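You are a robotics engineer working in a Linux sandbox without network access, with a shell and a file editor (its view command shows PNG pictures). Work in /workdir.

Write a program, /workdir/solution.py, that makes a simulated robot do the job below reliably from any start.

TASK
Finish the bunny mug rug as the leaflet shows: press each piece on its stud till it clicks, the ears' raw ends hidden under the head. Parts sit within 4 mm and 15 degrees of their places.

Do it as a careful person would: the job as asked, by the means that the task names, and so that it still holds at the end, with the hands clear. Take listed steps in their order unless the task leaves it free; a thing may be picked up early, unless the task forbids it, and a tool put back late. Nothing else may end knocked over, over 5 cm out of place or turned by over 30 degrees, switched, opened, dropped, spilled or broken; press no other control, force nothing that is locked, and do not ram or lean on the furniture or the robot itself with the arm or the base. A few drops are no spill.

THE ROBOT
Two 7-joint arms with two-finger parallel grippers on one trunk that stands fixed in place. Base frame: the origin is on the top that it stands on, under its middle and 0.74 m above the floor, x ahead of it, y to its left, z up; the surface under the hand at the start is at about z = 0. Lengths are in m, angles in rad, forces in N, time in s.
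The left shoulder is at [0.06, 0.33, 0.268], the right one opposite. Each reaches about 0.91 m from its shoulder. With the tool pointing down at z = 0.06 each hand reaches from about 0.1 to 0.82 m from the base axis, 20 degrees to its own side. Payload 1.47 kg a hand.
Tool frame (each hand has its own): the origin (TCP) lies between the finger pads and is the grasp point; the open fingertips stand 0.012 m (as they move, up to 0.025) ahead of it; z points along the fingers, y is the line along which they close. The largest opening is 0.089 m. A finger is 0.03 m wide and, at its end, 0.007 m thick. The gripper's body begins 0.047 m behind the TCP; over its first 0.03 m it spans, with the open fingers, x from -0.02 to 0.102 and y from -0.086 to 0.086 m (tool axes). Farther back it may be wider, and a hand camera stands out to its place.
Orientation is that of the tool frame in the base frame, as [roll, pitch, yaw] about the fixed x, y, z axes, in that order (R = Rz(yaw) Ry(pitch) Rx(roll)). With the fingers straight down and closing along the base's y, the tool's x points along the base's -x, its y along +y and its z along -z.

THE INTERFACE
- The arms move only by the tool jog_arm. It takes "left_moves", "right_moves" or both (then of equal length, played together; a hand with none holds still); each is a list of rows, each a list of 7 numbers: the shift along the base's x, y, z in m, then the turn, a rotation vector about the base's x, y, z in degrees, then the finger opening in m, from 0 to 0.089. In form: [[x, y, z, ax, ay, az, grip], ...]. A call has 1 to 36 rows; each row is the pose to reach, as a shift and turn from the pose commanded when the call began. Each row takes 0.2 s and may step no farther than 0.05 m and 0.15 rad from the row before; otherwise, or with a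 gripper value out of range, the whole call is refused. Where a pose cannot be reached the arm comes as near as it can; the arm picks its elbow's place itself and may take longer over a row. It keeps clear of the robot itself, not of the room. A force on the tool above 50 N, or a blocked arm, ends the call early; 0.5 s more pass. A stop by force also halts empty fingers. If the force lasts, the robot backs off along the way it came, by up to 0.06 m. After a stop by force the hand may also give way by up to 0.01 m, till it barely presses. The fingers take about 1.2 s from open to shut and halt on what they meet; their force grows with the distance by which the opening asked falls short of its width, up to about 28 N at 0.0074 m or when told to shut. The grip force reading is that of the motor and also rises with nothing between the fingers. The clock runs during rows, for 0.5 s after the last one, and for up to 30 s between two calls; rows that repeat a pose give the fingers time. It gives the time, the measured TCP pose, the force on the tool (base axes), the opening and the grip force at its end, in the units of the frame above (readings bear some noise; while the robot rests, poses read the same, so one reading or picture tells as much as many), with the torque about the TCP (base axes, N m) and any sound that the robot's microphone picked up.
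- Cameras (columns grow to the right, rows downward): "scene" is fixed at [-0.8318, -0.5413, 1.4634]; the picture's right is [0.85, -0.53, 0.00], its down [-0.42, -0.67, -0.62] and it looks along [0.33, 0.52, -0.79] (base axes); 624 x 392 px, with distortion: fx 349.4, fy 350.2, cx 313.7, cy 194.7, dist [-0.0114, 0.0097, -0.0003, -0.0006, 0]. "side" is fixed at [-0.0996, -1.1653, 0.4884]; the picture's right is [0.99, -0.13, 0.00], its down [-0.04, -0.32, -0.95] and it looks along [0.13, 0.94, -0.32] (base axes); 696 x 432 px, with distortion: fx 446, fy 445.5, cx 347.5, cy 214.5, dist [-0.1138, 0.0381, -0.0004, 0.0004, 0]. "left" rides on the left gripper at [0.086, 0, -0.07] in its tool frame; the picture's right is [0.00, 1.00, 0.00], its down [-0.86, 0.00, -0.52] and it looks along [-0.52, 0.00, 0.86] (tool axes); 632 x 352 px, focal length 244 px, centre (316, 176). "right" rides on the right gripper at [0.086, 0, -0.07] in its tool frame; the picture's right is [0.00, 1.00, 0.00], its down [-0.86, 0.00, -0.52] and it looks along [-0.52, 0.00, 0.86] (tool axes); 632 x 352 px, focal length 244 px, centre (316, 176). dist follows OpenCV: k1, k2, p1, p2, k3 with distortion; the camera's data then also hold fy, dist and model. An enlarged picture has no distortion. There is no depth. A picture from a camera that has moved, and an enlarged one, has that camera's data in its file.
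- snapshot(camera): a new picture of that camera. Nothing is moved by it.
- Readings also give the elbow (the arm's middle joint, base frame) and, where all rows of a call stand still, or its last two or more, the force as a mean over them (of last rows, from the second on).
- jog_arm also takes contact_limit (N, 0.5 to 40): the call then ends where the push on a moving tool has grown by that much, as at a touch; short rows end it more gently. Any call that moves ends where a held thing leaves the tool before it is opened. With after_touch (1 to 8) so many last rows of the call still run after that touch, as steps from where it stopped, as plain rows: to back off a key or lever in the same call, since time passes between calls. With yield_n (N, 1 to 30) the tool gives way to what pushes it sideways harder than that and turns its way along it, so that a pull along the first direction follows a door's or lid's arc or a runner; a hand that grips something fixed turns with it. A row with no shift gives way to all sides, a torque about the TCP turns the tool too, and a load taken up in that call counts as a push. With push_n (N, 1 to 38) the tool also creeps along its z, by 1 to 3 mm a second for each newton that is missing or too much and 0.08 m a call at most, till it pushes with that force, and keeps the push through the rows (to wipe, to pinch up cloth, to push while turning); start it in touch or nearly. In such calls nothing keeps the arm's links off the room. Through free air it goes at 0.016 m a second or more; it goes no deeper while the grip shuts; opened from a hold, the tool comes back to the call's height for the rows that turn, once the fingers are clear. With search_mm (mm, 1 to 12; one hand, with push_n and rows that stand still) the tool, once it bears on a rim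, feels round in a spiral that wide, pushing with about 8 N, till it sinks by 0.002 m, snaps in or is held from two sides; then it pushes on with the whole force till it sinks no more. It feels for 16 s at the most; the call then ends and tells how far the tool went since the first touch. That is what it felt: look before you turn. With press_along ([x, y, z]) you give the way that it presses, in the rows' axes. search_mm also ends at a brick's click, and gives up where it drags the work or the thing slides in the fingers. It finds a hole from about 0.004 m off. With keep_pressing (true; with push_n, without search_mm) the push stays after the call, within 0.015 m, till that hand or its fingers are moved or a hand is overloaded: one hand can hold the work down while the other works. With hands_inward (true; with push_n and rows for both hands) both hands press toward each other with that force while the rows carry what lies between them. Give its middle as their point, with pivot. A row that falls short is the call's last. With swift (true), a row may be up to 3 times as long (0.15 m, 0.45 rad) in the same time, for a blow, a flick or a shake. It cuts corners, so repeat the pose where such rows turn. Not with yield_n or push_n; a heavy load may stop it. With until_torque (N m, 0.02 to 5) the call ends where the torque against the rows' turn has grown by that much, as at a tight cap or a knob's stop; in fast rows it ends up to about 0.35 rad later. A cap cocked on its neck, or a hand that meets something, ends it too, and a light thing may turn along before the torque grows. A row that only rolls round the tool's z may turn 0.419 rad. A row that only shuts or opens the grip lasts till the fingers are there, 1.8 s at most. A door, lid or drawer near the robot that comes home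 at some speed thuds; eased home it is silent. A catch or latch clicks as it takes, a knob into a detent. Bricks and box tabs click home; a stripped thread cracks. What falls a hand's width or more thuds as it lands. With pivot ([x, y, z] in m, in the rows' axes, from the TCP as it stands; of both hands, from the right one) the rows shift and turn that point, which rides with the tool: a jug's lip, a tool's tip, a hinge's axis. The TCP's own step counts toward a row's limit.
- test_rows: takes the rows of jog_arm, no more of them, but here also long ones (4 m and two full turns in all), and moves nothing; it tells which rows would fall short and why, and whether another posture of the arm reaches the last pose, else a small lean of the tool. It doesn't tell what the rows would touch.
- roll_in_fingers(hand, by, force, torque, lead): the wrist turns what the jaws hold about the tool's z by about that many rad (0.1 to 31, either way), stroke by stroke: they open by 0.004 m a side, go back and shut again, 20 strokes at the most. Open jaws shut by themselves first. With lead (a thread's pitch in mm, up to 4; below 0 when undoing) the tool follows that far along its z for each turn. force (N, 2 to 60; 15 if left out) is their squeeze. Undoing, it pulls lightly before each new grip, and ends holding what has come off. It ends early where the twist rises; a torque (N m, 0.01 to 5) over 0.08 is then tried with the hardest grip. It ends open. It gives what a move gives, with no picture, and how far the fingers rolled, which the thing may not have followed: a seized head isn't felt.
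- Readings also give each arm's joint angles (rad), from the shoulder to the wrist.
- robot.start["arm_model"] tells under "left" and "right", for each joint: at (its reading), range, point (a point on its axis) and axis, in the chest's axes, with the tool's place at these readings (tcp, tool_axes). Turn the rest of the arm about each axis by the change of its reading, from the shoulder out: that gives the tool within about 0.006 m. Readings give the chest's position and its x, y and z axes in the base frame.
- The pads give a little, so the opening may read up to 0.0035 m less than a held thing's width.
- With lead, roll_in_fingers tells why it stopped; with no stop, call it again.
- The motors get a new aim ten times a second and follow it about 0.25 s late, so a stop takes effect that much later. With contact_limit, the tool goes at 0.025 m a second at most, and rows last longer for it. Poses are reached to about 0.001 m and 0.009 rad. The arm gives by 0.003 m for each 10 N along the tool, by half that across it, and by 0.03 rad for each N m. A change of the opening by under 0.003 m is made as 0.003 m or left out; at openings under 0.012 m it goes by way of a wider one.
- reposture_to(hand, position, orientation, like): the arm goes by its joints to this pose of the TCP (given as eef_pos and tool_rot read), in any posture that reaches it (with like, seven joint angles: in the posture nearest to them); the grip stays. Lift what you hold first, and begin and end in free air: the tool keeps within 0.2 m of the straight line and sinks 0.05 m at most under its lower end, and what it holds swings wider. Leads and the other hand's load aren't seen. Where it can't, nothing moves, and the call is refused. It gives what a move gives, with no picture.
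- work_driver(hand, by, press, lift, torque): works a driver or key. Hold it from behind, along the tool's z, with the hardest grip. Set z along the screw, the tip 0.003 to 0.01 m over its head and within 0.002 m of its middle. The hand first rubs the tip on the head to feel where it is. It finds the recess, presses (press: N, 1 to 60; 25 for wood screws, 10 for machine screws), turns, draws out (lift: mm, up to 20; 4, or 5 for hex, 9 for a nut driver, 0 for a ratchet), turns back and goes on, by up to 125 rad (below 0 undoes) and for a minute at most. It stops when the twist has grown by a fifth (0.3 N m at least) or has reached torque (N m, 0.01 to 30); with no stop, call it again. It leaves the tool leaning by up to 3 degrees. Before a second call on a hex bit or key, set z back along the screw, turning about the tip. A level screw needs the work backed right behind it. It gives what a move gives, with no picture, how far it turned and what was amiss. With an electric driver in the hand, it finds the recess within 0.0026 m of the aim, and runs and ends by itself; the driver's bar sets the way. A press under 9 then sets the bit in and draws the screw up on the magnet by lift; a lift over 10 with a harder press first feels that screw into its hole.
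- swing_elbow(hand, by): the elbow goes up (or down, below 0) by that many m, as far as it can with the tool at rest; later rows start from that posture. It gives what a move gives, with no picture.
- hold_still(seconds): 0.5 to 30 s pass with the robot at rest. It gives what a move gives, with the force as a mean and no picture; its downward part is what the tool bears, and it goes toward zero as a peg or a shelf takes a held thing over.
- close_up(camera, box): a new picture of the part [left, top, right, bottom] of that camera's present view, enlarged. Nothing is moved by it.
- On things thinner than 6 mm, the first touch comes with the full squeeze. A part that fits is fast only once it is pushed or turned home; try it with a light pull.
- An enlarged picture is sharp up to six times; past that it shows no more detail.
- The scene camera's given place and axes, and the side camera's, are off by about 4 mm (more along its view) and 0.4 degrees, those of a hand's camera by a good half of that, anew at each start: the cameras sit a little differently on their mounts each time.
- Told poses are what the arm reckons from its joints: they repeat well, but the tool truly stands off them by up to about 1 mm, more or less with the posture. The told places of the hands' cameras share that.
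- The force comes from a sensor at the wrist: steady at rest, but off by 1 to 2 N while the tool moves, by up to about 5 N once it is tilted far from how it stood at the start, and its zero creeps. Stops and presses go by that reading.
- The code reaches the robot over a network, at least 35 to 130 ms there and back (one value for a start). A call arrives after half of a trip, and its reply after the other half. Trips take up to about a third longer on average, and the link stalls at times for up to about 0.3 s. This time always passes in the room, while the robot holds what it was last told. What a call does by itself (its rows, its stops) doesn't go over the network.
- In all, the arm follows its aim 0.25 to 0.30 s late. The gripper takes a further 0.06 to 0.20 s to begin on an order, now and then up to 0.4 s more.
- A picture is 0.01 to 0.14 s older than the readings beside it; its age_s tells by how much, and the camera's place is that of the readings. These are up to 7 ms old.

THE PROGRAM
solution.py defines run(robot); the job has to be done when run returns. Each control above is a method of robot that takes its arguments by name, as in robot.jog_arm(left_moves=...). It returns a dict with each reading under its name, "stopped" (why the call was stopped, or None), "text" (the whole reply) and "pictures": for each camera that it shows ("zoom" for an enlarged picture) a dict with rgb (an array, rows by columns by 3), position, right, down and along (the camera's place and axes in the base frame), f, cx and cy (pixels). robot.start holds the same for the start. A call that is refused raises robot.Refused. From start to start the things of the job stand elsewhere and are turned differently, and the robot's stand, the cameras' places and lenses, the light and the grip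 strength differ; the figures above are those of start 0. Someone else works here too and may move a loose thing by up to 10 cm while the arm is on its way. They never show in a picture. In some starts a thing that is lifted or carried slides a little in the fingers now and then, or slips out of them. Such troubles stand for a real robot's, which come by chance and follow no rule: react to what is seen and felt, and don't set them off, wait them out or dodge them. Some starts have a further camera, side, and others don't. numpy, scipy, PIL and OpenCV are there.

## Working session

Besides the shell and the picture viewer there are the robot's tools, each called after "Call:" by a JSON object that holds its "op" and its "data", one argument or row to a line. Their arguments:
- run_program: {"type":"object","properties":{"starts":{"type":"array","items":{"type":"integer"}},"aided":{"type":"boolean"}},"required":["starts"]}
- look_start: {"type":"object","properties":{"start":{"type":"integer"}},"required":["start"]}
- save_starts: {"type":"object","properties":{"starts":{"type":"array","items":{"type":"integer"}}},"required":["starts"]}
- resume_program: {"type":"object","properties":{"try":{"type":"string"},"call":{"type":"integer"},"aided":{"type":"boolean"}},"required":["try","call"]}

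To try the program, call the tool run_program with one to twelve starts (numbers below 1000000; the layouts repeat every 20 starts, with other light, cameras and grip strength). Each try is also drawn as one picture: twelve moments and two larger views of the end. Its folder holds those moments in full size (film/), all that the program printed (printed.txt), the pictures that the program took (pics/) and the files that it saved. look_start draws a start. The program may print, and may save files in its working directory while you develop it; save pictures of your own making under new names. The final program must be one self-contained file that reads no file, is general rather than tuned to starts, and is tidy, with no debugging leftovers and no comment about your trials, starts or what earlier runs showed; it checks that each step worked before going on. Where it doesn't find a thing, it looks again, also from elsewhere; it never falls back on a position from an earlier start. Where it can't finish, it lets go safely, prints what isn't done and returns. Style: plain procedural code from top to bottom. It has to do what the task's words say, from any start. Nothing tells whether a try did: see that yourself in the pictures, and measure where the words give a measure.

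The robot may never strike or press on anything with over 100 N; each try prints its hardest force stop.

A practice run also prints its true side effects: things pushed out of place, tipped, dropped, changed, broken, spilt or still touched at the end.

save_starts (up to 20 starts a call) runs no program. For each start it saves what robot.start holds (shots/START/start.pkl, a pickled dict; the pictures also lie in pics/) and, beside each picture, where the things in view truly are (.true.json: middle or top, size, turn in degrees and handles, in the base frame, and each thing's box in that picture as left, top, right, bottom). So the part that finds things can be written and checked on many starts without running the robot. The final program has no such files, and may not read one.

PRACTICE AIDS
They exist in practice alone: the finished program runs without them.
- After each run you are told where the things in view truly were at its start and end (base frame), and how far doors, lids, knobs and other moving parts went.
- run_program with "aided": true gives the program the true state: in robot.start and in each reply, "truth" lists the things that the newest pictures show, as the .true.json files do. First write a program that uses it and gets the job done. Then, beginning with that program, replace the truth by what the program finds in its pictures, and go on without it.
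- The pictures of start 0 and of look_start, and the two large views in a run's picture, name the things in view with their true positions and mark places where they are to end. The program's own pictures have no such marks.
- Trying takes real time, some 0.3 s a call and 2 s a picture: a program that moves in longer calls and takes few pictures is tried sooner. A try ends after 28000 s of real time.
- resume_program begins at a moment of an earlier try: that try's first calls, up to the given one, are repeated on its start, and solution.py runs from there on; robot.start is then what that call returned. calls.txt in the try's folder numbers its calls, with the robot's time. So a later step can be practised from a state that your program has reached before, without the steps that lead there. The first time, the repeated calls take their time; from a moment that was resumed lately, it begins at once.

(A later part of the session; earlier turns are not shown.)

```bash
cd /workdir && ls && wc -l src/*.py && cat mk.sh
```

```text
dev
lg
mk.sh
odd
pics
runs
shots
solution.py
src
src_old1
src_old2
src_old3
src_old4
src_old5
start0
  253 src/find.py
   29 src/head0.py
  153 src/motion.py
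  156 src/plan.py
   67 src/shapes.py
  158 src/vision.py
  304 src/work.py
 1120 total
#!/bin/bash
cd /workdir; cat src/head0.py src/motion.py src/shapes.py src/vision.py src/find.py src/plan.py src/work.py $1 > solution.py
```

```bash
cd /workdir && cat src/head0.py src/motion.py src/shapes.py
```

```text
"""Finishes the bunny mug rug in the leaflet's order.

The hand cameras find the rug and the loose pieces by their colours and outlines. Each piece is taken up, lined up over
its stud by sight, let down, looked at again, and pressed with the fingertips till it clicks. A piece that lies
awkwardly or slides in the fingers is first laid on free mat; one that isn't where it was is searched for anew.
"""
from contextlib import suppress
from itertools import product

import cv2
import numpy as np
from scipy.optimize import least_squares
from scipy.spatial.transform import Rotation

SIDE = {"left": 1, "right": -1}
WIDEST = 0.089                                          # the fingers' largest opening
SQUEEZE = 0.010                                         # how far under a piece's width they shut
CRUISE, HOVER, CARRY = 0.11, 0.09, 0.075                # the TCP's height for long moves, for looking and for carrying
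FIRM_PUSH = 33                                          # N
TOO_HEAVY = 0.9                                         # N; no piece weighs as much, the rug does
TRIES = 15                                              # goes at one step
EASY_POSTURE = [0.0, -0.3, 0.0, 2.0, 0.0, 1.4, 0.0]
MAT_TOP = 0.003
FIELD = np.array([-0.1, -0.76]), np.array([0.78, 1.42])  # corner and size of the part of the table that is searched
CELL = 0.0015
CAMERA_AT = np.array([0.086, 0.0, -0.07])               # a hand's camera in its tool frame
CAMERA_AXES = np.array([[0, 1, 0], [-0.8567, 0, -0.5158], [-0.5158, 0, 0.8567]]).T


# ---------------------------------------------------------------- moving the arms

def wrap(angle):
    return (angle + np.pi) % (2 * np.pi) - np.pi


def heading(angle):
    return np.array([np.cos(angle), np.sin(angle), 0.0])


def at_height(point, z):
    return np.array([point[0], point[1], z])


def upright(yaw, lean=0.0):
    """Fingers down, the hand camera looking along yaw; lean turns its view toward the vertical."""
    return Rotation.from_euler("yz", [lean + np.pi, yaw]).as_matrix()


def yaw_and_lean(axes):
    yaw = np.arctan2(-axes[0, 1], axes[1, 1])
    return yaw, np.arctan2(-axes[:, 2] @ heading(yaw), -axes[2, 2])


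def tool(job, hand):
    reading = job["reading"]
    return np.array(reading[hand + "_eef_pos"]), Rotation.from_euler("xyz", reading[hand + "_tool_rot"]).as_matrix()


def joint(job, hand, index):
    return job["reading"][hand + "_joint angles"][index]


def posture(job, hand, position, yaw):
    """The distance and bearing of a tool pose from the arm's foot, and the turn of the wrist that it takes."""
    offset = position[:2] - job["foot"][hand]
    bearing = np.arctan2(offset[1], offset[0])
    return np.hypot(*offset), bearing, wrap(yaw - bearing - np.pi)


def posts(job):
    """Where the arms' feet and the trunk stand."""
    return [*job["foot"].values(), np.zeros(2)]


def tip_reach(opening):
    """How far the fingertips stand ahead of the TCP."""
    return np.sqrt(0.055 ** 2 - (opening / 2 - 0.009) ** 2) - 0.0297


def shift_to(job, hand, position, axes):
    here, now = tool(job, hand)
    return np.append(position - here, Rotation.from_matrix(axes @ now.T).as_rotvec(degrees=True))


def call(job, control, **arguments):
    """Works one of the robot's controls, keeps its readings and counts the clicks that are heard."""
    reply = getattr(job["robot"], control)(**arguments)
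    job["reading"] = {**job["reading"], **reply}
    job["clicks"] += any("heard" in line and "snap" in line for line in reply["text"].splitlines())
    return reply


def jog(job, hand, shifts, **options):
    """Plays shifts as rows; tells why it was stopped, if it was."""
    rows = [[*map(float, shift), job["grip"][hand]] for shift in shifts]
    stopped = call(job, "jog_arm", **{hand + "_moves": rows}, **options)["stopped"]
    if job["hold"] and "left the tool" in (stopped or ""):
        job["upset"].add(job["hold"]["piece"]["kind"])
        released(job, hand)
    return stopped


def set_grip(job, hand, opening):
    job["grip"][hand] = float(np.clip(opening, 0.0, WIDEST))
    jog(job, hand, np.zeros((3, 6)))


def path(job, hand, stops, step):
    """Poses on straight lines from the hand through the stops, the wrist turning the way that its last joint allows."""
    here, now = tool(job, hand)
    yaw, lean = yaw_and_lean(now)
    turned = posture(job, hand, here, yaw)[1] + np.pi + SIDE[hand] * joint(job, hand, 6)
    start = np.array([*here, turned + wrap(yaw - turned), lean, *Rotation.from_matrix(now @ upright(yaw, lean).T).as_rotvec()])
    poses = []
    for point, axes in stops:
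        yaw, lean = yaw_and_lean(axes)
        _, bearing, wrist = posture(job, hand, point, yaw)
        turn = wrap(yaw - start[3])
        end = np.array([*point, start[3] + turn if abs(turn) < 0.1 else bearing + wrist + np.pi, lean, 0, 0, 0])
        change = end - start
        count = max(np.linalg.norm(change[:3]) / step, (np.linalg.norm(change[3:5]) + np.linalg.norm(change[5:])) / 0.13, 1)
        poses += [(between[:3], Rotation.from_rotvec(between[5:]).as_matrix() @ upright(*between[3:5]))
                  for between in np.linspace(start, end, int(np.ceil(count)) + 1)[1:]]
        start = end
    return poses + poses[-1:]


def move(job, hand, *stops, step=0.035, **options):
    """Goes straight from stop to stop; tells whether the hand got to the last."""
    poses = path(job, hand, stops, step)
    for first in range(0, len(poses), 36):
        part = poses[first:first + 36]
        stopped = jog(job, hand, [shift_to(job, hand, *pose) for pose in part], **options)
        short = shift_to(job, hand, *part[-1])
        if stopped or np.linalg.norm(short[:3]) > 0.004 or np.linalg.norm(short[3:]) > 2:
            return False
    return True


def raise_elbow(job, hand, needs_must):
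    """The elbow sinks or the shoulder twists as the hand moves about, and the arm then runs out of travel."""
    if abs(joint(job, hand, 2)) > 0.35:
        with suppress(job["robot"].Refused):
            call(job, "swing_elbow", hand=hand, by=0.3)
    if abs(joint(job, hand, 2)) > 1.2 and (needs_must or not job["hold"]):
        here, now = tool(job, hand)
        spot, axes = np.append(job["foot"][hand] + [0.3, 0], 0.3), upright(np.pi)
        move(job, hand, (at_height(here, spot[2]), now), (spot, axes))
        with suppress(job["robot"].Refused):
            call(job, "reposture_to", hand=hand, position=spot.tolist(), like=EASY_POSTURE,
                 orientation=Rotation.from_matrix(axes).as_euler("xyz").tolist())


def travel(job, hand, position, axes, height=CRUISE):
    """A long move by way of the lane between the arms' feet and the leaflet, where the hand has room to turn."""
    for again in (False, True):
        here, now = tool(job, hand)
        enter, leave = (np.array([np.clip(x, 0.30, job["leaflet"] - 0.11), y, max(z, height)])
                        for x, y, z in (here, position))
        move(job, hand, (at_height(here, enter[2]), now), (enter, now), (leave, axes))
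        raise_elbow(job, hand, again)
        if move(job, hand, (at_height(position, leave[2]), axes), (position, axes)):
            return True
    return False


def park(job, hand):
    """Swings an arm out to its own side, clear of the work and of the other arm."""
    spot = np.append(job["foot"][hand], 0.25) + 0.42 * heading(SIDE[hand] * 1.5)
    if np.linalg.norm(tool(job, hand)[0] - spot) > 0.03:
        travel(job, hand, np.array([0.3, SIDE[hand] * 0.58, 0.25]), upright(np.pi + SIDE[hand] * 0.8))
        move(job, hand, (spot, upright(np.pi + SIDE[hand] * 1.5)))


def call_up(job, hand):
    """Makes this the working arm: parks the other and brings this one to the lane."""
    park(job, "left" if hand == "right" else "right")
    job["hand"] = hand
    if abs(tool(job, hand)[0][1]) > 0.7:
        move(job, hand, (np.array([0.3, SIDE[hand] * 0.58, 0.25]), upright(np.pi + SIDE[hand] * 0.8)))


# ---------------------------------------------------------------- what the things look like
# Drawings are in mm, x toward the top of the leaflet's pictures and y toward their left.

def mirrored(half):
    """A whole outline from its left half, given from top to bottom."""
    half = np.array(half, float)
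    return np.vstack([half, half[::-1] * [1, -1]])


def oval(x, y, length, width=None, power=2.0):
    turn = np.linspace(0, 2 * np.pi, 48, endpoint=False)
    unit = np.stack([np.cos(turn), np.sin(turn)], 1)
    return [x, y] + np.sign(unit) * np.abs(unit) ** (2 / power) * [length / 2, (width or length) / 2]


def box(x0, x1, y0, y1):
    return np.array([(x1, y0), (x1, y1), (x0, y1), (x0, y0)], float)


# An edge's profile is a list of (height, inset); a mark is (colour, height, outline).
PADDED = [(0.0, 0.7), (2.0, 0.0), (8.4, 0.0), (10.4, 0.9)]
DOMED = [(0.0, 0.4), (1.0, 0.0), (7.5, 0.0), (8.9, 1.1), (10.2, 3.0)]
SHAPES = {
    "ear": dict(colour="pink", border=3, fill="floral", profile=PADDED, socket=-49.0, outline=mirrored(
        [(60.3, 0.75), (51.6, 6.8), (43, 10.4), (33.7, 13.8), (17.6, 17.3), (8.9, 18.7), (-7.2, 19.5), (-16.5, 19.1), (-33.8, 17.8),
         (-51.2, 14.6), (-60.2, 12.5)]),
        marks=[("white", 10.4, mirrored([(-51.85, 0.01), (-53.85, 3.35), (-51.85, 6.7), (-53.85, 10.1), (-51.85, 13.4), (-59.5, 11.9)]))]),
    "head": dict(colour="cream", soft=True, profile=PADDED, socket=0.0, outline=oval(0, 0, 59.2, 89.2, 2.3),
                 marks=[("blush", 10.4, oval(-9.0, y, 12)) for y in (-26.7, 26.7)]
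                 + [("steel", 10.9, oval(x, y, 11.2)) for x, y in ((7.85, 18.85), (7.85, -18.85), (-7.05, 0))]),
    "paw": dict(colour="cream", soft=True, profile=PADDED, socket=0.0, outline=oval(0, 0, 33.7, 29.8, 2.22),
                marks=[("pink", 10.4, oval(-4.1, 0, 12))] + [("pink", 10.4, oval(x, y, 5.55)) for x, y in ((8.95, 0), (5.15, 8.03), (5.15, -8.03))]),
    "carrot": dict(colour="orange", soft=True, profile=PADDED, socket=4.5, outline=mirrored(
        [(36.4, 1.9), (34.0, 7.3), (26.7, 11.7), (17.0, 12.5), (5.2, 11.5), (-10.2, 9.2), (-26.8, 4.9), (-35.9, 1.2)]),
        marks=[("green", 10.4, mirrored([(35.6, 1.9), (33.6, 6.6), (26.7, 11.0), (20.6, 11.2), (17.4, 7.85), (21.2, 3.9), (17.4, 0.01)]))]),
    "bow": dict(colour="blue", symmetry=2, profile=[(0.0, 1.4), (1.9, 0.0), (8.0, 0.0), (10.0, 0.7)], socket=0.0, outline=mirrored(
        [(7.8, 0.01), (10.5, 10.5), (11.5, 16.5), (10.9, 19.8), (8.1, 22.8), (5.0, 23.7), (-5.0, 23.7), (-8.1, 22.8), (-10.9, 19.8),
         (-11.5, 16.5), (-10.5, 10.5), (-7.8, 0.01)]),
        marks=[("navy", 10.0, oval(0, 0, 15, 10.1, 8))]),
    "eye": dict(colour="black", gloss=0.12, symmetry=12, profile=DOMED, socket=0.0, outline=oval(0, 0, 13.5), marks=[]),
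    "nose": dict(colour="red", gloss=0.028, symmetry=12, profile=DOMED, socket=0.0, outline=oval(0, 0, 15.35), marks=[]),
    "rug": dict(colour="pink", border=8, profile=[(0, 0), (5, 0), (6.1, 0.4)], socket=0.0, outline=box(-100, 100, -135, 135),
                marks=[("tan", 6.1, box(-91.4, 91.4, -35, 126.4)), ("cream", 16.4, oval(-31.8, 61.9, 38))]
                + [("steel", 6.5, oval(x, y, 11.6)) for x, y in ((4.1, 82.8), (4.1, 41), (34.9, -11.9), (-75.6, 107.7), (-75.6, 16.1), (-75.6, 61.9))]
                + [("steel", 17.4, oval(-27.8, 61.9, 11.6))]),
}
# A colour is its three tones, then how far its hues and its brightness may stray.
COLOURS = dict(mat=(-0.54, -0.03, 1.34, 0.2, 0.2), table=(0.03, -0.07, 1.53, 0.1, 0.15), pink=(0.42, 0.09, 1.47, 0.16, 0.12), blush=(0.26, -0.04, 1.53, 0.07, 0.12),
               cream=(0.07, -0.15, 1.56, 0.07, 0.1), white=(0.01, -0.02, 1.58, 0.1, 0.1), steel=(0.02, -0.04, 1.52, 0.09, 0.15),
               tan=(0.21, -0.39, 1.47, 0.1, 0.12), floral=(0.18, -0.35, 1.37, 0.25, 0.12), orange=(0.62, -0.75, 1.41, 0.2, 0.15),
               green=(-0.42, -0.58, 1.37, 0.2, 0.15), blue=(-0.19, 0.19, 1.48, 0.12, 0.12), navy=(-0.31, 0.38, 1.38, 0.15, 0.12),
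               red=(0.7, 0.18, 1.42, 0.2, 0.15), black=(0.01, -0.02, 1.16, 0.15, 0.12))

# The leaflet's steps. A stud is given on the drawing of what bears it. The fingers take a piece at grip, turned by turn or half a
# turn more, their tips lift above its underside. To spare its neighbours they set it down with its socket's end tipped by dip and
# their tips at least floor above the seat. They press it at press from its socket, spread that far.
STEP = dict(on="rug", grip=(0, 0), turn=0.0, lift=0.0025, dip=0.0, floor=0.0005, press=0.0, spread=0.0)
STEPS = [dict(STEP, name="left ear", kind="ear", stud=(4.1, 82.8, 6.1), grip=(6, 0), lift=0.004, dip=0.14, press=2.0),
         dict(STEP, name="right ear", kind="ear", stud=(4.1, 41.0, 6.1), grip=(6, 0), lift=0.004, dip=0.14, floor=0.013, press=2.0),
         dict(STEP, name="head", kind="head", stud=(-27.8, 61.9, 17.0), turn=np.pi / 2, spread=0.03),
         dict(STEP, name="nose", kind="nose", on="head", stud=(-7.05, 0, 10.4), grip=(-7, 0), press=-5.0),
         dict(STEP, name="left eye", kind="eye", on="head", stud=(7.85, 18.85, 10.4), grip=(0, 7), turn=np.pi / 2),
         dict(STEP, name="right eye", kind="eye", on="head", stud=(7.85, -18.85, 10.4), grip=(0, -7), turn=np.pi / 2),
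         dict(STEP, name="left paw", kind="paw", stud=(-75.6, 107.7, 6.1), grip=(-3, 0)),
         dict(STEP, name="right paw", kind="paw", stud=(-75.6, 16.1, 6.1), grip=(-3, 0)),
         dict(STEP, name="carrot", kind="carrot", stud=(34.9, -11.9, 6.1), grip=(12, 0)),
         dict(STEP, name="bow", kind="bow", stud=(-75.6, 61.9, 6.1), grip=(-3, 0), lift=0.006, floor=0.0115, press=-4.0)]
```

```bash
cd /workdir && cat src/vision.py
```

```text
# ---------------------------------------------------------------- seeing

def tones(rgb):
    """Two measures of hue that shade doesn't change, and a weak one of brightness."""
    red, green, blue = np.moveaxis(np.log(np.asarray(rgb, np.float32) + 8), -1, 0)
    return np.stack([red - green, blue - green, 0.1 * (red + green + blue)], -1)


def prepared(picture):
    axes = Rotation.from_matrix(np.array([picture["right"], picture["down"], picture["along"]]).T).as_matrix()
    return dict(tones=tones(cv2.GaussianBlur(picture["rgb"].astype(np.float32), (0, 0), 0.7)), eye=np.array(picture["position"]), axes=axes,
                f=picture["f"], centre=np.array([picture["cx"], picture["cy"]]) - 0.5)


def remounted(view, mount):
    """The view with its camera shifted and turned on its mount."""
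    return dict(view, eye=view["eye"] + view["axes"] @ mount[:3], axes=view["axes"] @ Rotation.from_rotvec(mount[3:]).as_matrix())


def project(view, points):
    local = (points - view["eye"]) @ view["axes"]
    return view["centre"] + view["f"] * local[..., :2] / np.maximum(local[..., 2:], 1e-3)


def sample(image, pixels):
    """The image at these pixels, NaN outside it."""
    pixels = pixels.astype(np.float32)
    return cv2.remap(image, pixels[..., 0], pixels[..., 1], cv2.INTER_LINEAR, borderValue=(np.nan,) * 3)


def look(job, hand, aim=None, span=None):
    """A view from a hand's camera; given an aim, an enlargement that is span high there."""
    if aim is None:
        reply = call(job, "snapshot", camera=hand)
    else:
        here, axes = tool(job, hand)
        lens = job["robot"].start["pictures"][hand]
        whole = np.array(lens["rgb"].shape[1::-1])
        local = ((aim - here) @ axes - CAMERA_AT) @ CAMERA_AXES
        size = whole / np.clip(whole[1] / lens["f"] * local[2] / span, 1, 6)
        corner = np.clip(whole / 2 + lens["f"] * local[:2] / local[2] - size / 2, 0, whole - size)
        reply = call(job, "close_up", camera=hand, box=[int(value) for value in (*corner, *(corner + size))])
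    view = remounted(prepared(reply["pictures"][hand if aim is None else "zoom"]), job["mount"].get(hand, np.zeros(6)))
    return dict(view, hidden=finger_mask(view, *tool(job, hand), job["reading"][hand + "_width"]))


def finger_mask(view, here, axes, opening):
    mask = np.zeros(view["tones"].shape[:2], np.float32)
    for side in (-1, 1):
        finger = np.array([(x, side * (opening / 2 + out), tip_reach(opening) - back)
                           for x in (-0.016, 0.016) for out, back in ((0, 0), (0.008, 0), (0, 0.055), (0.04, 0.075))])
        cv2.fillConvexPoly(mask, cv2.convexHull(project(view, here + finger @ axes.T).astype(np.int32)), 1)
    return mask


def rim(outline, spacing):
    """Evenly spaced points round an outline and their outward normals."""
    closed = np.vstack([outline, outline[:1]])
    length = np.append(0, np.cumsum(np.linalg.norm(np.diff(closed, axis=0), axis=1)))
    count = max(int(length[-1] / spacing), 24)
    along = (np.arange(count) + 0.5) * length[-1] / count
    at = lambda s: np.stack([np.interp(s, length, closed[:, k], period=length[-1]) for k in (0, 1)], 1)
    tangent = at(along + 0.3) - at(along - 0.3)
    return at(along), tangent[:, ::-1] * [1, -1] / np.linalg.norm(tangent, axis=1)[:, None]


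def placed(pose, points):
    """Points of a drawing (mm) in the base frame. A pose is x, y, z, yaw, pitch, roll and two stretches."""
    return pose[:3] + Rotation.from_euler("ZYX", pose[3:6]).apply(points * np.append(1 + pose[6:8], 1) / 1000)


def covered(view, things):
    """The view with what these things hide masked out."""
    mask = view["hidden"].copy()
    for kind, pose in things:
        body = np.vstack([np.pad(SHAPES[kind]["outline"], ((0, 0), (0, 1)), constant_values=z) for z in (0, 11)])
        cv2.fillConvexPoly(mask, cv2.convexHull(project(view, placed(pose, body)).astype(np.int32)), 1)
    return dict(view, hidden=mask)


def edges(shape, pose, eye):
    """The silhouette and the marks' rims as seen from the eye: points, outward normals, and which rim each is on."""
    spacing = 0.8 + np.ptp(shape["outline"], axis=0).min() / 100
    flat, normal = rim(shape["outline"], spacing)
    sight = Rotation.from_euler("ZYX", pose[3:6]).inv().apply(eye - pose[:3]) * 1000 - np.pad(flat, ((0, 0), (0, 1)))
    height, inset = np.array(shape["profile"], float).T
    ring = np.argmin(inset + np.outer((sight[:, :2] * normal).sum(1) / sight[:, 2], height), axis=1)
    parts = [(np.column_stack([flat - normal * inset[ring, None], height[ring]]), normal)]
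    for _, level, outline in shape["marks"]:
        flat, normal = rim(outline, spacing)
        parts.append((np.pad(flat, ((0, 0), (0, 1)), constant_values=level), normal))
    points, normals = (np.vstack(part) for part in zip(*parts))
    return points, np.pad(normals, ((0, 0), (0, 1))), np.repeat(np.arange(len(parts)), [len(part[0]) for part in parts])


def trace(view, shape, pose, reach):
    """Looks for each edge point within reach (mm) of where the pose puts it."""
    points, normals, rims = edges(shape, pose, view["eye"])
    world = placed(pose, points)
    pixels = project(view, world)
    tangent = project(view, placed(pose, points + np.cross([0, 0, 0.1], normals))) - pixels
    across = tangent[:, ::-1] * [-1, 1] / np.maximum(np.linalg.norm(tangent, axis=1), 1e-9)[:, None]
    per_mm = view["f"] / np.maximum((world - view["eye"]) @ view["axes"][:, 2], 0.02) / 1000
    step = np.maximum(per_mm * reach / 12, 0.25)
    offsets = np.arange(-12, 13)
    half = np.maximum(per_mm * 0.2, 0.9)
    lines = lambda shift: pixels[:, None] + (np.outer(step, offsets) + shift[:, None])[..., None] * across[:, None]
    outside, inside, inner = (sample(view["tones"], lines(times * half)) for times in (1, -1, -2.2))
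    strength = np.linalg.norm(outside - inside, axis=-1)
    clear = (sample(view["hidden"], lines(0 * half)) == 0).all(1)
    seen = clear & np.isfinite(strength).all(1) & np.isfinite(inner).all((1, 2))
    usual = np.array([COLOURS[colour][:3] for colour in [shape["colour"]] + [mark[0] for mark in shape["marks"]]])[rims, None]
    strength = np.nan_to_num(strength)
    score = np.nan_to_num(np.sqrt(strength) / (1 + (np.linalg.norm(inner - usual, axis=-1) / 0.25) ** 2))
    peaks = (strength >= np.roll(strength, 1, 1)) & (strength > np.roll(strength, -1, 1)) & (np.abs(offsets) < 12) & (strength > 0.04)
    best = np.argmax(score * peaks * np.exp(-(offsets / 14) ** 2), axis=1)
    rows = np.arange(len(best))
    found = seen & peaks[rows, best]
    before, peak, after = (strength[rows, np.clip(best + k, 0, 24)] for k in (-1, 0, 1))
    offset = (offsets[best] + 0.5 * (before - after) / np.minimum(before - 2 * peak + after, -1e-6)) * step
    weight = np.clip(score[rows, best] / 0.4, 0, 1)
    return dict(points=points[found], pixels=(pixels + offset[:, None] * across)[found], across=(across / per_mm[:, None])[found],
                weight=weight[found], seen=seen.sum())


def misses(view, traced, pose):
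    """How far (mm) the traced edge points lie outside the drawing."""
    return ((traced["pixels"] - project(view, placed(pose, traced["points"]))) * traced["across"]).sum(1)


def fit(views, shape, guess, doubt, reaches, mount_doubt=np.zeros(6)):
    """Lays a drawing on the edges in the views. doubt is the guess's error, 0 for what is known.

    Returns the pose, the share of the edges in sight that match, and the correction of the camera's mount."""
    start, spread = np.append(guess, np.zeros(6)), np.append(doubt, mount_doubt)
    free = spread > 0
    units = np.zeros(free.sum())

    def unpack(units):
        values = start.copy()
        values[free] += units * spread[free]
        return values[:8], values[8:]

    def errors(units, traces, soft):
        pose, mount = unpack(units)
        miss = np.concatenate([misses(remounted(view, mount), traced, pose) for view, traced in zip(views, traces)])
        weight = np.concatenate([traced["weight"] for traced in traces])
        return np.append(weight * np.sign(miss) * np.sqrt(np.log1p((miss / soft) ** 2)) * soft / 0.5, units)

    for reach in reaches:
        pose, mount = unpack(units)
        traces = [trace(remounted(view, mount), shape, pose, reach) for view in views]
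        units = least_squares(errors, units, args=(traces, reach / 3), max_nfev=12).x
    pose, mount = unpack(units)
    hits = sum((np.abs(misses(remounted(view, mount), traced, pose)) < 0.4) @ np.sqrt(traced["weight"]) for view, traced in zip(views, traces))
    return pose, hits / max(sum(traced["seen"] for traced in traces), 16), mount
```

```bash
cd /workdir && cat src/find.py
```

```text
# ---------------------------------------------------------------- finding things

def plan_view(views, frame, corner, size):
    """The tones in the plane of a pose, each cell from the view that stands nearest to it."""
    cells = np.stack(np.meshgrid(*(np.arange(count) for count in np.ceil(size / CELL)), indexing="ij"), -1)
    level = placed(frame, np.pad(1000 * (corner + CELL * cells).reshape(-1, 2), ((0, 0), (0, 1)))).reshape(*cells.shape[:2], 3)
    plan, nearest = np.full(level.shape, np.nan, np.float32), np.full(level.shape[:2], np.inf)
    for view in views:
        pixels = project(view, level)
        mat = view["tones"][(view["tones"][..., 0] < -0.35) & (np.abs(view["tones"][..., 1]) < 0.25)]
        cast = np.median(mat, axis=0) - COLOURS["mat"][:3] if len(mat) > 20000 else 0.0
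        distance = np.linalg.norm(level - view["eye"], axis=-1)
        better = (sample(cv2.dilate(view["hidden"], np.ones((13, 13))), pixels) == 0) & (distance < nearest)
        plan[better], nearest[better] = sample(view["tones"], pixels)[better] - cast, distance[better]
    return plan


def likeness(plan, colour):
    """How well each cell has that colour, from 0 to 1; a little for cells that are out of sight."""
    *usual, hue_spread, light_spread = COLOURS[colour]
    distance = np.linalg.norm((plan - usual) / [hue_spread, hue_spread, light_spread], axis=-1)
    return np.nan_to_num(np.exp(-0.5 * distance ** 2), nan=0.25).astype(np.float32)


def stencils(shape):
    """A drawing as a mask of cells for each of its colours; under None, the ground round it."""
    half = int((np.linalg.norm(shape["outline"], axis=1).max() + 8) / (1000 * CELL))

    def filled(outline):
        corners = np.round(16 * (4 * (outline[:, ::-1] / (1000 * CELL) + half) + 1.5)).astype(np.int32)
        return cv2.fillPoly(np.zeros((8 * half + 4,) * 2, np.uint8), [corners], 1, shift=4)

    inside = filled(shape["outline"])
    depth = (cv2.distanceTransform(inside, cv2.DIST_L2, 5) - cv2.distanceTransform(1 - inside, cv2.DIST_L2, 5)) * 250 * CELL
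    parts = {None: (depth < -3) & (depth > -7), shape["colour"]: (depth > 0) & (depth < shape.get("border", np.inf))}
    if "fill" in shape:
        parts[shape["fill"]] = depth > shape["border"]
    for colour, _, outline in shape["marks"]:
        mark = filled(outline) > 0
        parts = {other: part & ~mark for other, part in parts.items()}
        parts[colour] = parts.get(colour, False) | mark
    return {colour: cv2.resize(part.astype(np.float32), (2 * half + 1,) * 2, interpolation=cv2.INTER_AREA) for colour, part in parts.items()}


def candidates(plan, corner, kind, count):
    """The places (x, y, yaw) at which a drawing's colours match the plan view best, each with its score."""
    shape = SHAPES[kind]
    parts = stencils(shape)
    maps = {colour: likeness(plan, colour) for colour in parts if colour}
    maps[None] = np.max([likeness(plan, colour) for colour in {"mat", "table", "tan", "cream"} - {shape["colour"]}], axis=0)
    maps[None] = np.maximum(maps[None], 0.3 * (1 - maps[shape["colour"]]))
    half = len(parts[None]) // 2
    best, best_yaw = np.zeros(plan.shape[:2]), np.zeros(plan.shape[:2])
    for yaw in np.linspace(0, 360, min(4 * (half // 2 + 3), 144) if shape["marks"] else 1, endpoint=False):
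        score = np.ones(plan.shape[:2], np.float32)
        for colour, part in parts.items():
            turned = cv2.warpAffine(part, cv2.getRotationMatrix2D((half, half), yaw, 1), part.shape)
            score *= np.maximum(cv2.filter2D(maps[colour], -1, turned / turned.sum(), borderType=cv2.BORDER_CONSTANT), 0)
        best_yaw[score > best], best = yaw, np.maximum(best, score)
    found = []
    for _ in range(count):
        cell = np.unravel_index(np.argmax(best), best.shape)
        x, y, yaw = *(corner + CELL * np.array(cell)), np.radians(best_yaw[cell])
        found.append((best[cell] ** (1 / len(parts)), np.array([x, y, yaw])))
        covered = [np.round((outline_of(kind, flat_pose(x, y, 0, yaw)) - corner)[:, ::-1] / CELL).astype(np.int32)]
        cv2.polylines(cv2.fillPoly(best, covered, 0), covered, True, 0, 12)
    return found


def span_of(kind):
    return np.ptp(SHAPES[kind]["outline"], axis=0).max() / 1000 + 0.04


def confirm(view, kind, guess, doubt):
    """The pose of a thing that is within a few mm of the guess, or None. doubt is for z, pitch, roll and the stretches."""
    shape = SHAPES[kind]
    doubt = np.array([0.003, 0.003, doubt[0], 0.06 * bool(shape["marks"]), *doubt[1:]])
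    fits = [fit([view], shape, guess, doubt, np.geomspace(reach, 0.6, count)) for reach, count in ((1.5, 3), (3, 4), (6, 5))]
    for aside in np.arange(6) * np.pi / 3:
        if kind == "rug" and max(match for _, match, _ in fits) < 0.75:
            fits.append(fit([view], shape, guess + 0.009 * np.pad(heading(aside), (0, 5)), doubt, np.geomspace(6, 0.6, 5)))
    pose, match, _ = max(fits, key=lambda result: result[1])
    return pose if match > 0.35 else None


def look_at(job, hand, kind, guess):
    return look(job, hand, guess[:3] + [0, 0, 0.008], span_of(kind))


def locate(view, kind, guess, doubt):
    """Searches for a piece round where it is thought to be; gives its pose, or None."""
    corner = np.full(2, -span_of(kind) / 2 - 0.01)
    (score, (x, y, yaw)), = candidates(plan_view([view], guess + 0.01 * np.eye(8)[2], corner, -2 * corner), corner, kind, 1)
    symmetry = SHAPES[kind].get("symmetry", 1)
    rough = np.array([*placed(guess, 1000 * np.array([x, y, 0])), guess[3] + wrap(yaw * symmetry) / symmetry, *guess[4:]])
    return confirm(view, kind, rough, doubt) if score > 0.25 else None


def outline_of(kind, pose):
    return placed(pose, np.pad(rim(SHAPES[kind]["outline"], 3)[0], ((0, 0), (0, 1))))[:, :2]


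def depth_in(outline, point):
    """How far a point lies inside an outline; below 0 outside it."""
    return cv2.pointPolygonTest((outline * 1000).astype(np.float32), (1000 * float(point[0]), 1000 * float(point[1])), True) / 1000


def top_of(kind, pose):
    return pose[2] + SHAPES[kind]["profile"][-1][0] / 1000


def flat_pose(x, y, z, yaw):
    return np.array([x, y, z, yaw, 0, 0, 0, 0], float)


def seat_on(base, step):
    """The pose that a step's piece is to have on a base with this pose."""
    return flat_pose(*placed(base, np.array(step["stud"]) - [SHAPES[step["kind"]]["socket"], 0, 0]), base[3])


def base_of(job, step):
    return job["rug"] if step["on"] == "rug" else seat(job, next(other for other in STEPS if other["kind"] == step["on"]))


def seat(job, step):
    return seat_on(base_of(job, step), step)


def assembly(job):
    return [("rug", job["rug"])] + [(step["kind"], seat(job, step)) for step in job["done"]]


def lying_on(job, kind):
    """The pieces that have been fitted after the thing of that kind."""
    things = assembly(job)
    return things[[other for other, _ in things].index(kind) + 1:]


def lying_at(job, x, y, yaw):
    """The pose of a loose piece that lies there on the table, the mat or the work."""
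    heights = [top_of(kind, pose) for kind, pose in assembly(job) if depth_in(outline_of(kind, pose), (x, y)) > 0]
    return flat_pose(x, y, max(heights + [MAT_TOP if depth_in(job["mat"], (x, y)) > 0 else 0.0]), yaw)


def twins(job, kind):
    """The fitted pieces of that kind, which a loose one could be mistaken for."""
    return [(other, pose) for other, pose in assembly(job) if other == kind]


def find_loose(job, views, plan, kind):
    """The likeliest poses of the loose pieces of one kind, by their colours in the plan and their edges in the views.

    A find counts for more on the bare mat, and for less where such a piece is fitted or has turned out not to be."""
    fitted, found = twins(job, kind), []
    views = [covered(view, fitted) for view in views]
    doubt = np.array([0.003, 0.003, 0.002, 0.08 * bool(SHAPES[kind]["marks"]), 0.08, 0.08, 0, 0])
    options = [(score, lying_at(job, *place)) for score, place in candidates(plan, FIELD[0], kind, 80)]
    off_mat, on_mat = ([option for option in options if (option[1][2] > 0) == on] for on in (False, True))
    for score, rough in on_mat[:7] + off_mat[:4]:
        showing = [view for view in views if sample(view["hidden"], project(view, rough[None, None, :3])) == 0]
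        fits = [(rough, 0.0)]
        for view in sorted(showing, key=lambda view: np.linalg.norm(view["eye"] - rough[:3]))[:3]:
            parallax = (view["eye"] - rough[:3])[:2] * (rough[2] - MAT_TOP) / view["eye"][2]
            fits.append(fit([view], SHAPES[kind], rough + np.pad(parallax, (0, 6)), doubt, (5, 2.5, 1.2, 0.8))[:2])
        pose, match = max(fits, key=lambda result: result[1])
        letdowns = sum(other == kind and np.hypot(*(pose - spot)[:2]) < 0.015 for other, spot in fitted + job["mistaken"])
        found.append((score + match + 0.2 * (rough[2] == MAT_TOP) - 0.3 * letdowns, lying_at(job, *pose[[0, 1, 3]])))
    found.sort(key=lambda option: -option[0])
    return [pose for _, pose in found[:sum(step["kind"] == kind for step in STEPS) - len(fitted)]]


def search_plan(job, views):
    """The plan view at the height of the pieces' tops, without the leaflet and the robot's posts."""
    corner, size = FIELD
    plan = plan_view(views, flat_pose(0, 0, 0.012, 0), corner, size)
    plan[int((job["leaflet"] + 0.03 - corner[0]) / CELL):] = np.nan
    cells = corner + CELL * np.moveaxis(np.indices(plan.shape[:2]), 0, -1)
    for post in posts(job):
        plan[np.linalg.norm(cells - post, axis=-1) < 0.075] = np.nan
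    return plan


def survey(job):
    """Looks the table over from above, from other places each time, and lists the mat, the rug and the loose pieces."""
    views, again = [], job["surveys"]
    job["surveys"] += 1
    for hand in sorted(SIDE, key=lambda hand: hand != job["hand"]):
        call_up(job, hand)
        job["grip"][hand] = WIDEST
        axes = upright(SIDE[hand] * (-1) ** again * np.pi / 2, 0.35)
        for y in SIDE[hand] * np.array([0.11, 0.33, 0.55]) - 0.05 + 0.05 * (again % 3 - 1) * bool(again):
            eye = np.array([0.33, y, 0.32]) + 0.03 * heading(yaw_and_lean(axes)[0])
            travel(job, hand, eye - axes @ CAMERA_AT, axes)
            views += [look(job, hand, eye + 0.32 * axes @ CAMERA_AXES @ [x, -0.19, 1], 0.34) for x in (-0.5, 0.5)]
    corner, size = FIELD
    mat = cv2.morphologyEx((likeness(plan_view(views, flat_pose(0, 0, MAT_TOP, 0), corner, size), "mat") > 0.4).astype(np.uint8), cv2.MORPH_OPEN, np.ones((7, 7)))
    if mat.sum() * CELL ** 2 < 0.05:
        return
    job["mat"] = corner + CELL * cv2.boxPoints(cv2.minAreaRect(np.argwhere(mat).astype(np.float32)))
    job["leaflet"] = job["mat"][:, 0].max() + 0.01
    plan = search_plan(job, views)
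    (score, (x, y, yaw)), = candidates(plan, corner, "rug", 1)
    if score < 0.35:
        return
    job["rug"] = fit(views, SHAPES["rug"], flat_pose(x, y, MAT_TOP, yaw), np.array([0.005, 0.005, 0, 0.03, 0, 0, 0, 0]), (6, 4, 2))[0]
    kinds = sorted({step["kind"] for step in STEPS if step not in job["done"]})
    job["loose"] = [dict(kind=kind, pose=pose, found=pose) for kind in kinds for pose in find_loose(job, views, plan, kind)]
    job["known"] = True


def calibrate(job, hand):
    """Finds how a hand's camera sits on its mount, from four sides of the rug."""
    views, middle = [], at_height(job["rug"], 0.009)
    for yaw, lean in ((SIDE[hand] * np.pi / 2, 0.3), (np.pi, 0.0), (-SIDE[hand] * np.pi / 2, 0.3), (0.0, 0.0)):
        axes = upright(yaw, lean)
        travel(job, hand, middle + [0, 0, 0.19] - (0.08 - 0.2 * lean) * heading(yaw) - axes @ CAMERA_AT, axes)
        views.append(covered(look(job, hand, middle, 0.24), lying_on(job, "rug")))
    rug, match, mount = fit(views, SHAPES["rug"], job["rug"], np.array([0.005, 0.005, 0.0002, 0.02, 0, 0, 0, 0]),
                            (6, 3, 1.5, 0.8, 0.8), np.repeat([0.003, 0.005], 3))
    if match > 0.45:
        job["rug"], job["mount"][hand] = rug, mount
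    return hand in job["mount"]


def is_matt(view, kind, pose):
    """A button's dome shows highlights; its flat back doesn't."""
    face = np.vstack([SHAPES[kind]["outline"] * share for share in (0.25, 0.4, 0.55, 0.65, 0.72)])
    face = placed(pose, np.pad(face, ((0, 0), (0, 1)), constant_values=DOMED[-1][0]))
    return np.std(sample(view["tones"], project(view, face)[None])[..., 2]) / 0.3 < SHAPES[kind]["gloss"]


def dome_direction(job, hand, piece):
    """Looks at a button aslant and from straight above; gives the direction in which its dome points."""
    kind, pose, shape = piece["kind"], piece["pose"], SHAPES[piece["kind"]]
    view = look_at(job, hand, kind, pose)
    standing = confirm(view, kind, pose, (0.0003, 0, 0, 0, 0))
    if standing is not None and is_matt(view, kind, standing):
        return np.array([0.0, 0.0, -1.0])
    axes = upright(yaw_and_lean(tool(job, hand)[1])[0], 0.35)
    travel(job, hand, pose[:3] + [0, 0, 0.19] - axes @ CAMERA_AT, axes)
    view = look_at(job, hand, kind, pose)
    radius, doubt = shape["outline"].max(), np.array([0.003, 0.003, 0, 0.3, 0, 0, 0, 0])
    section = mirrored([(height - DOMED[-1][0] / 2, radius - inset) for height, inset in DOMED[::-1]])
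    toppled = dict(shape, outline=section, profile=[(radius, 0.0)])
    fits = [fit([view], drawing, flat_pose(*pose[:3], yaw), doubt, (5, 2.5, 1.2, 0.6)) + (drawing,)
            for drawing, count in ((shape, 1), (toppled, 12)) for yaw in np.arange(count) * 2 * np.pi / count]
    seen, _, _, drawing = max(fits, key=lambda result: result[1])
    if drawing is shape:
        return np.array([0.0, 0.0, 1.0])
    piece["pose"] = flat_pose(*seen[:3], 0.0)
    return heading(seen[3])
```

```bash
cd /workdir && cat src/plan.py
```

```text
# ---------------------------------------------------------------- choosing grasps

def room_map(job, piece, height):
    """For each cell of the table, the distance to the nearest thing other than this piece that stands above that height."""
    corner, size = FIELD
    free = np.ones(np.ceil(size / CELL).astype(int), np.uint8)
    for kind, pose in assembly(job) + [(other["kind"], other["pose"]) for other in job["loose"] if other is not piece]:
        if top_of(kind, pose) > height:
            cv2.fillPoly(free, [np.round((outline_of(kind, pose) - corner)[:, ::-1] / CELL).astype(np.int32)], 0)
    return cv2.distanceTransform(free, cv2.DIST_L2, 5) * CELL


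def room_at(room, points):
    cells = np.clip(np.round((points[..., :2] - FIELD[0]) / CELL).astype(int), 0, np.array(room.shape) - 1)
    return room[cells[..., 0], cells[..., 1]]


def strain(job, hand, position, axes, opening):
    """Grows as a tool pose nears the limits of the arm, the robot's posts or the leaflet; endless beyond them."""
    distance, bearing, wrist = posture(job, hand, position, yaw_and_lean(axes)[0])
    foot, outward = job["foot"][hand], heading(bearing)[:2]
    corners = [(x, side * y, -0.047) for side in (-1, 0, 1) for x, y in ((-0.02, 0.042 + opening / 2), (0.11, 0.04))]
    body = position + np.array(corners) @ axes.T
    margins = np.array([
        0.68 - distance,                                                            # the arm's length
        (2.7 - abs(wrist)) / 10,                                                    # the wrist's turn
        np.hypot(*((position - 0.25 * axes[:, 2])[:2] - foot)) - 0.185,             # the elbow's fold
        np.hypot(*(foot + np.clip(-foot @ outward, 0, distance) * outward)) - 0.08,  # the arm beside the trunk
        np.hypot(*(position[:2] - foot * [1, -1])) - 0.18,                          # the other arm
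        min(np.hypot(*(body[:, :2] - post).T).min() for post in posts(job)) - 0.10,
        job["leaflet"] - 0.012 - (body[:, 0] - 0.72 * body[:, 2]).max()])
    return np.exp(-margins / 0.03).sum() if margins.min() > 0 else np.inf


def grasp_at(hand, kind, pose, grip, turn, lift, lean=0.0):
    """The grasp of a piece at a point of its drawing; leaning fingers take it near their lower corner."""
    across = heading(turn + np.pi / 2)[:2]
    outline = rim(SHAPES[kind]["outline"], 1)[0] - grip
    between = outline[np.abs(outline @ heading(turn)[:2]) < 15] @ across
    width = np.ptp(between) / 1000
    point = placed(pose, np.append(grip + across * (between.max() + between.min()) / 2, 0))
    axes = upright(pose[3] + turn, lean)
    position = at_height(point, pose[2] + lift) - axes @ [-0.012 * np.sign(lean), 0, tip_reach(width - 0.003)]
    return dict(hand=hand, pose=pose, position=position, axes=axes, width=width, opening=width + 0.010,
                hover=at_height(position + (pose[:3] - point) / 2, pose[2] + HOVER))


def grasp_cost(job, grasp):
    hand, axes = grasp["hand"], grasp["axes"]
    turn = np.linalg.norm(shift_to(job, hand, grasp["position"], axes)[3:])
    failures = sum(other["hand"] == hand and np.linalg.norm(other["position"] - grasp["position"]) < 0.02
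                   and np.trace(other["axes"].T @ axes) > 2.95 for other in job["failed"])
    way_in = [grasp["hover"] + [ahead, 0, 0] for ahead in np.arange(0, max(0.2 - grasp["hover"][0], 0.01), 0.04)]
    return (max(strain(job, hand, spot, axes, grasp["opening"]) for spot in way_in + [grasp["position"]])
            + 0.3 * (hand != job["hand"] or turn > 10) + 0.2 * (hand != job["hand"]) + 5 * failures)


def finger_room(room, grasp, between=False):
    """The room under the open fingertips, or under the space between them."""
    reach = grasp["opening"] / 2
    across = np.linspace(-reach, reach, 9) if between else (-reach - 0.007, -reach, reach, reach + 0.007)
    tips = np.array([(x, y, tip_reach(grasp["opening"])) for x in np.linspace(-0.015, 0.015, 7) for y in across])
    return room_at(room, grasp["position"] + tips @ grasp["axes"].T)


def fitting_grasp(job, step, pose, room):
    """The best grasp with which a piece can go straight onto its stud, if it lies flat and there is one."""
    kind, options = step["kind"], []
    if pose[2] != MAT_TOP or depth_in(job["mat"], pose) < 0.008 or room_at(room, outline_of(kind, pose)).min() == 0:
        return None
    symmetry = SHAPES[kind].get("symmetry", 1)
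    for hand, flip in product(SIDE, (0, np.pi)):
        end = grasp_at(hand, kind, seat(job, step), step["grip"], step["turn"] + flip, step["lift"])
        end_cost = strain(job, hand, end["position"], end["axes"], end["opening"]) + 0.25 * (kind == "ear" and flip > 0)
        for spin in np.arange(symmetry) * 2 * np.pi / symmetry:
            grasp = grasp_at(hand, kind, flat_pose(*pose[:2], MAT_TOP, pose[3] + spin), step["grip"], step["turn"] + flip, step["lift"])
            if min(finger_room(room, grasp).min(), finger_room(room, grasp, between=True).min()) > 0.002:
                options.append((grasp_cost(job, grasp) + end_cost, grasp))
    cost, grasp = min(options, key=lambda option: option[0], default=(np.inf, None))
    return dict(grasp, fits=True) if cost < 5 else None


def any_grasp(job, step, piece, room):
    """The best grasp for moving a piece to a handier place."""
    kind, pose, options = piece["kind"], flat_pose(*piece["pose"][:4]), []
    outline, turns = SHAPES[kind]["outline"], np.radians(np.arange(0, 360, 15))
    narrowest, reach = np.ptp(outline, axis=0).min() / 1000, max(outline[:, 0].max() - 11, 0) // 24
    holds = [((along, 0), turn, 0.018) for along in 24 * np.arange(-reach, reach + 1) for turn in turns]
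    holds += [(step["grip"], step["turn"] + flip, WIDEST) for flip in (0, np.pi)]
    holds = [(*hold, lean) for hold in holds for lean in (0.0, -0.26, -0.42, 0.35)]
    if narrowest < 0.02:
        holds += [(aside * heading(turn)[:2], turn, 0.018, 0.0) for aside in (-11, 11) for turn in turns]
    higher, tall = room_map(job, piece, pose[2] + 0.013), room_map(job, piece, 0.028)
    for (grip, turn, allowed, lean), hand in product(holds, SIDE):
        grasp = grasp_at(hand, kind, pose, grip, turn, 0.003, lean)
        excess = max(grasp["width"] - narrowest, 0)
        heel = np.array([(x, y, -0.047) for x in (0.07, 0.11) for y in (-0.04, 0, 0.04)]) @ grasp["axes"].T
        if excess < allowed and (lean >= 0 or room_at(tall, grasp["position"] + heel).min() > 0.02):
            crowding = (20 * np.maximum(1 - finger_room(room, grasp) / 0.004, 0).mean()
                        + 20 * (finger_room(room, grasp, between=True) < 0.001).mean()
                        + 25 * (finger_room(higher, grasp).min() < 0.001))
            cost = grasp_cost(job, grasp) + 60 * excess + 2 * abs(lean) + np.hypot(*grip) / 100 + crowding
            options.append((cost, dict(grasp, width=grasp["width"] - excess * (allowed < WIDEST), fits=False)))
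    cost, grasp = min(options, key=lambda option: option[0])
    return grasp if np.isfinite(cost) else None


def tipping_grasp(job, hand, piece, dome):
    """A grasp from which leaning the hand over turns a button's dome upward, or failing that, downward."""
    wanted = np.arctan2(-dome[1], -dome[0])
    options = []
    for turn in np.arange(12) * np.pi / 6 if dome[2] else (wanted, wanted + np.pi):
        grasp = grasp_at(hand, piece["kind"], flat_pose(*piece["pose"][:3], 0.0), -9 * heading(turn)[:2], turn, 0.003)
        options.append((grasp_cost(job, grasp) + 2 * (dome @ heading(turn) > 0), dict(grasp, fits=False)))
    return min(options, key=lambda option: option[0])[1]


def choose_grasp(job, step, piece):
    room = room_map(job, piece, piece["pose"][2] + 0.002)
    return fitting_grasp(job, step, piece["pose"], room) or any_grasp(job, step, piece, room)


def free_spot(job, step, piece, hand, tip):
    """A tool pose, leaning tip farther than now, that lays the held piece on free mat near by.

    If possible, the piece can be fitted from there."""
    here, now = tool(job, hand)
    pose, room = carried(job, hand), room_map(job, piece, MAT_TOP)
    yaw, lean = yaw_and_lean(now)
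    width = job["reading"][hand + "_width"]
    height = MAT_TOP + 0.0005 - (upright(yaw, lean + tip) @ [-0.015 * np.sign(lean + tip), 0, tip_reach(width)])[2]
    low, high = job["mat"].min(0) + 0.03, job["mat"].max(0) - 0.03
    spots = np.array(list(product(*(np.arange(low[k], high[k], 0.015) for k in (0, 1)))))
    options = []
    for turn in np.radians(np.arange(-150, 181, 30)):
        footprint = outline_of(piece["kind"], flat_pose(0, 0, 0, pose[3] + turn))
        if tip:
            footprint = np.vstack([footprint, np.outer([0.02, 0.04, 0.06, 0.08], heading(yaw + turn)[:2])])
        clearance = room_at(room, spots[:, None] + footprint).min(1)
        cost = np.hypot(*(spots - pose[:2]).T) + 0.02 * abs(turn) + 30 * np.maximum(0.025 - clearance, 0)
        options += [(cost[k], spots[k], turn) for k in np.flatnonzero(clearance > 0.008)]
    reachable = []
    for _, spot, turn in sorted(options, key=lambda option: option[0]):
        axes = upright(yaw + turn, lean + tip)
        position = at_height(np.append(spot, 0) - axes @ now.T @ (pose[:3] - here), height)
        awkward = tip and abs(posture(job, hand, position, yaw + turn)[2]) > 0.6
        if not awkward and strain(job, hand, position, axes, width + 0.012) < 0.8:
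            reachable.append((position, axes))
            grasp = fitting_grasp(job, step, flat_pose(*spot, MAT_TOP, pose[3] + turn), room)
            if grasp and grasp_cost(job, grasp) < 1.2:
                return position, axes
            if len(reachable) > 300:
                break
    return reachable[0] if reachable else (at_height(here, MAT_TOP + tip_reach(width)), now)
```

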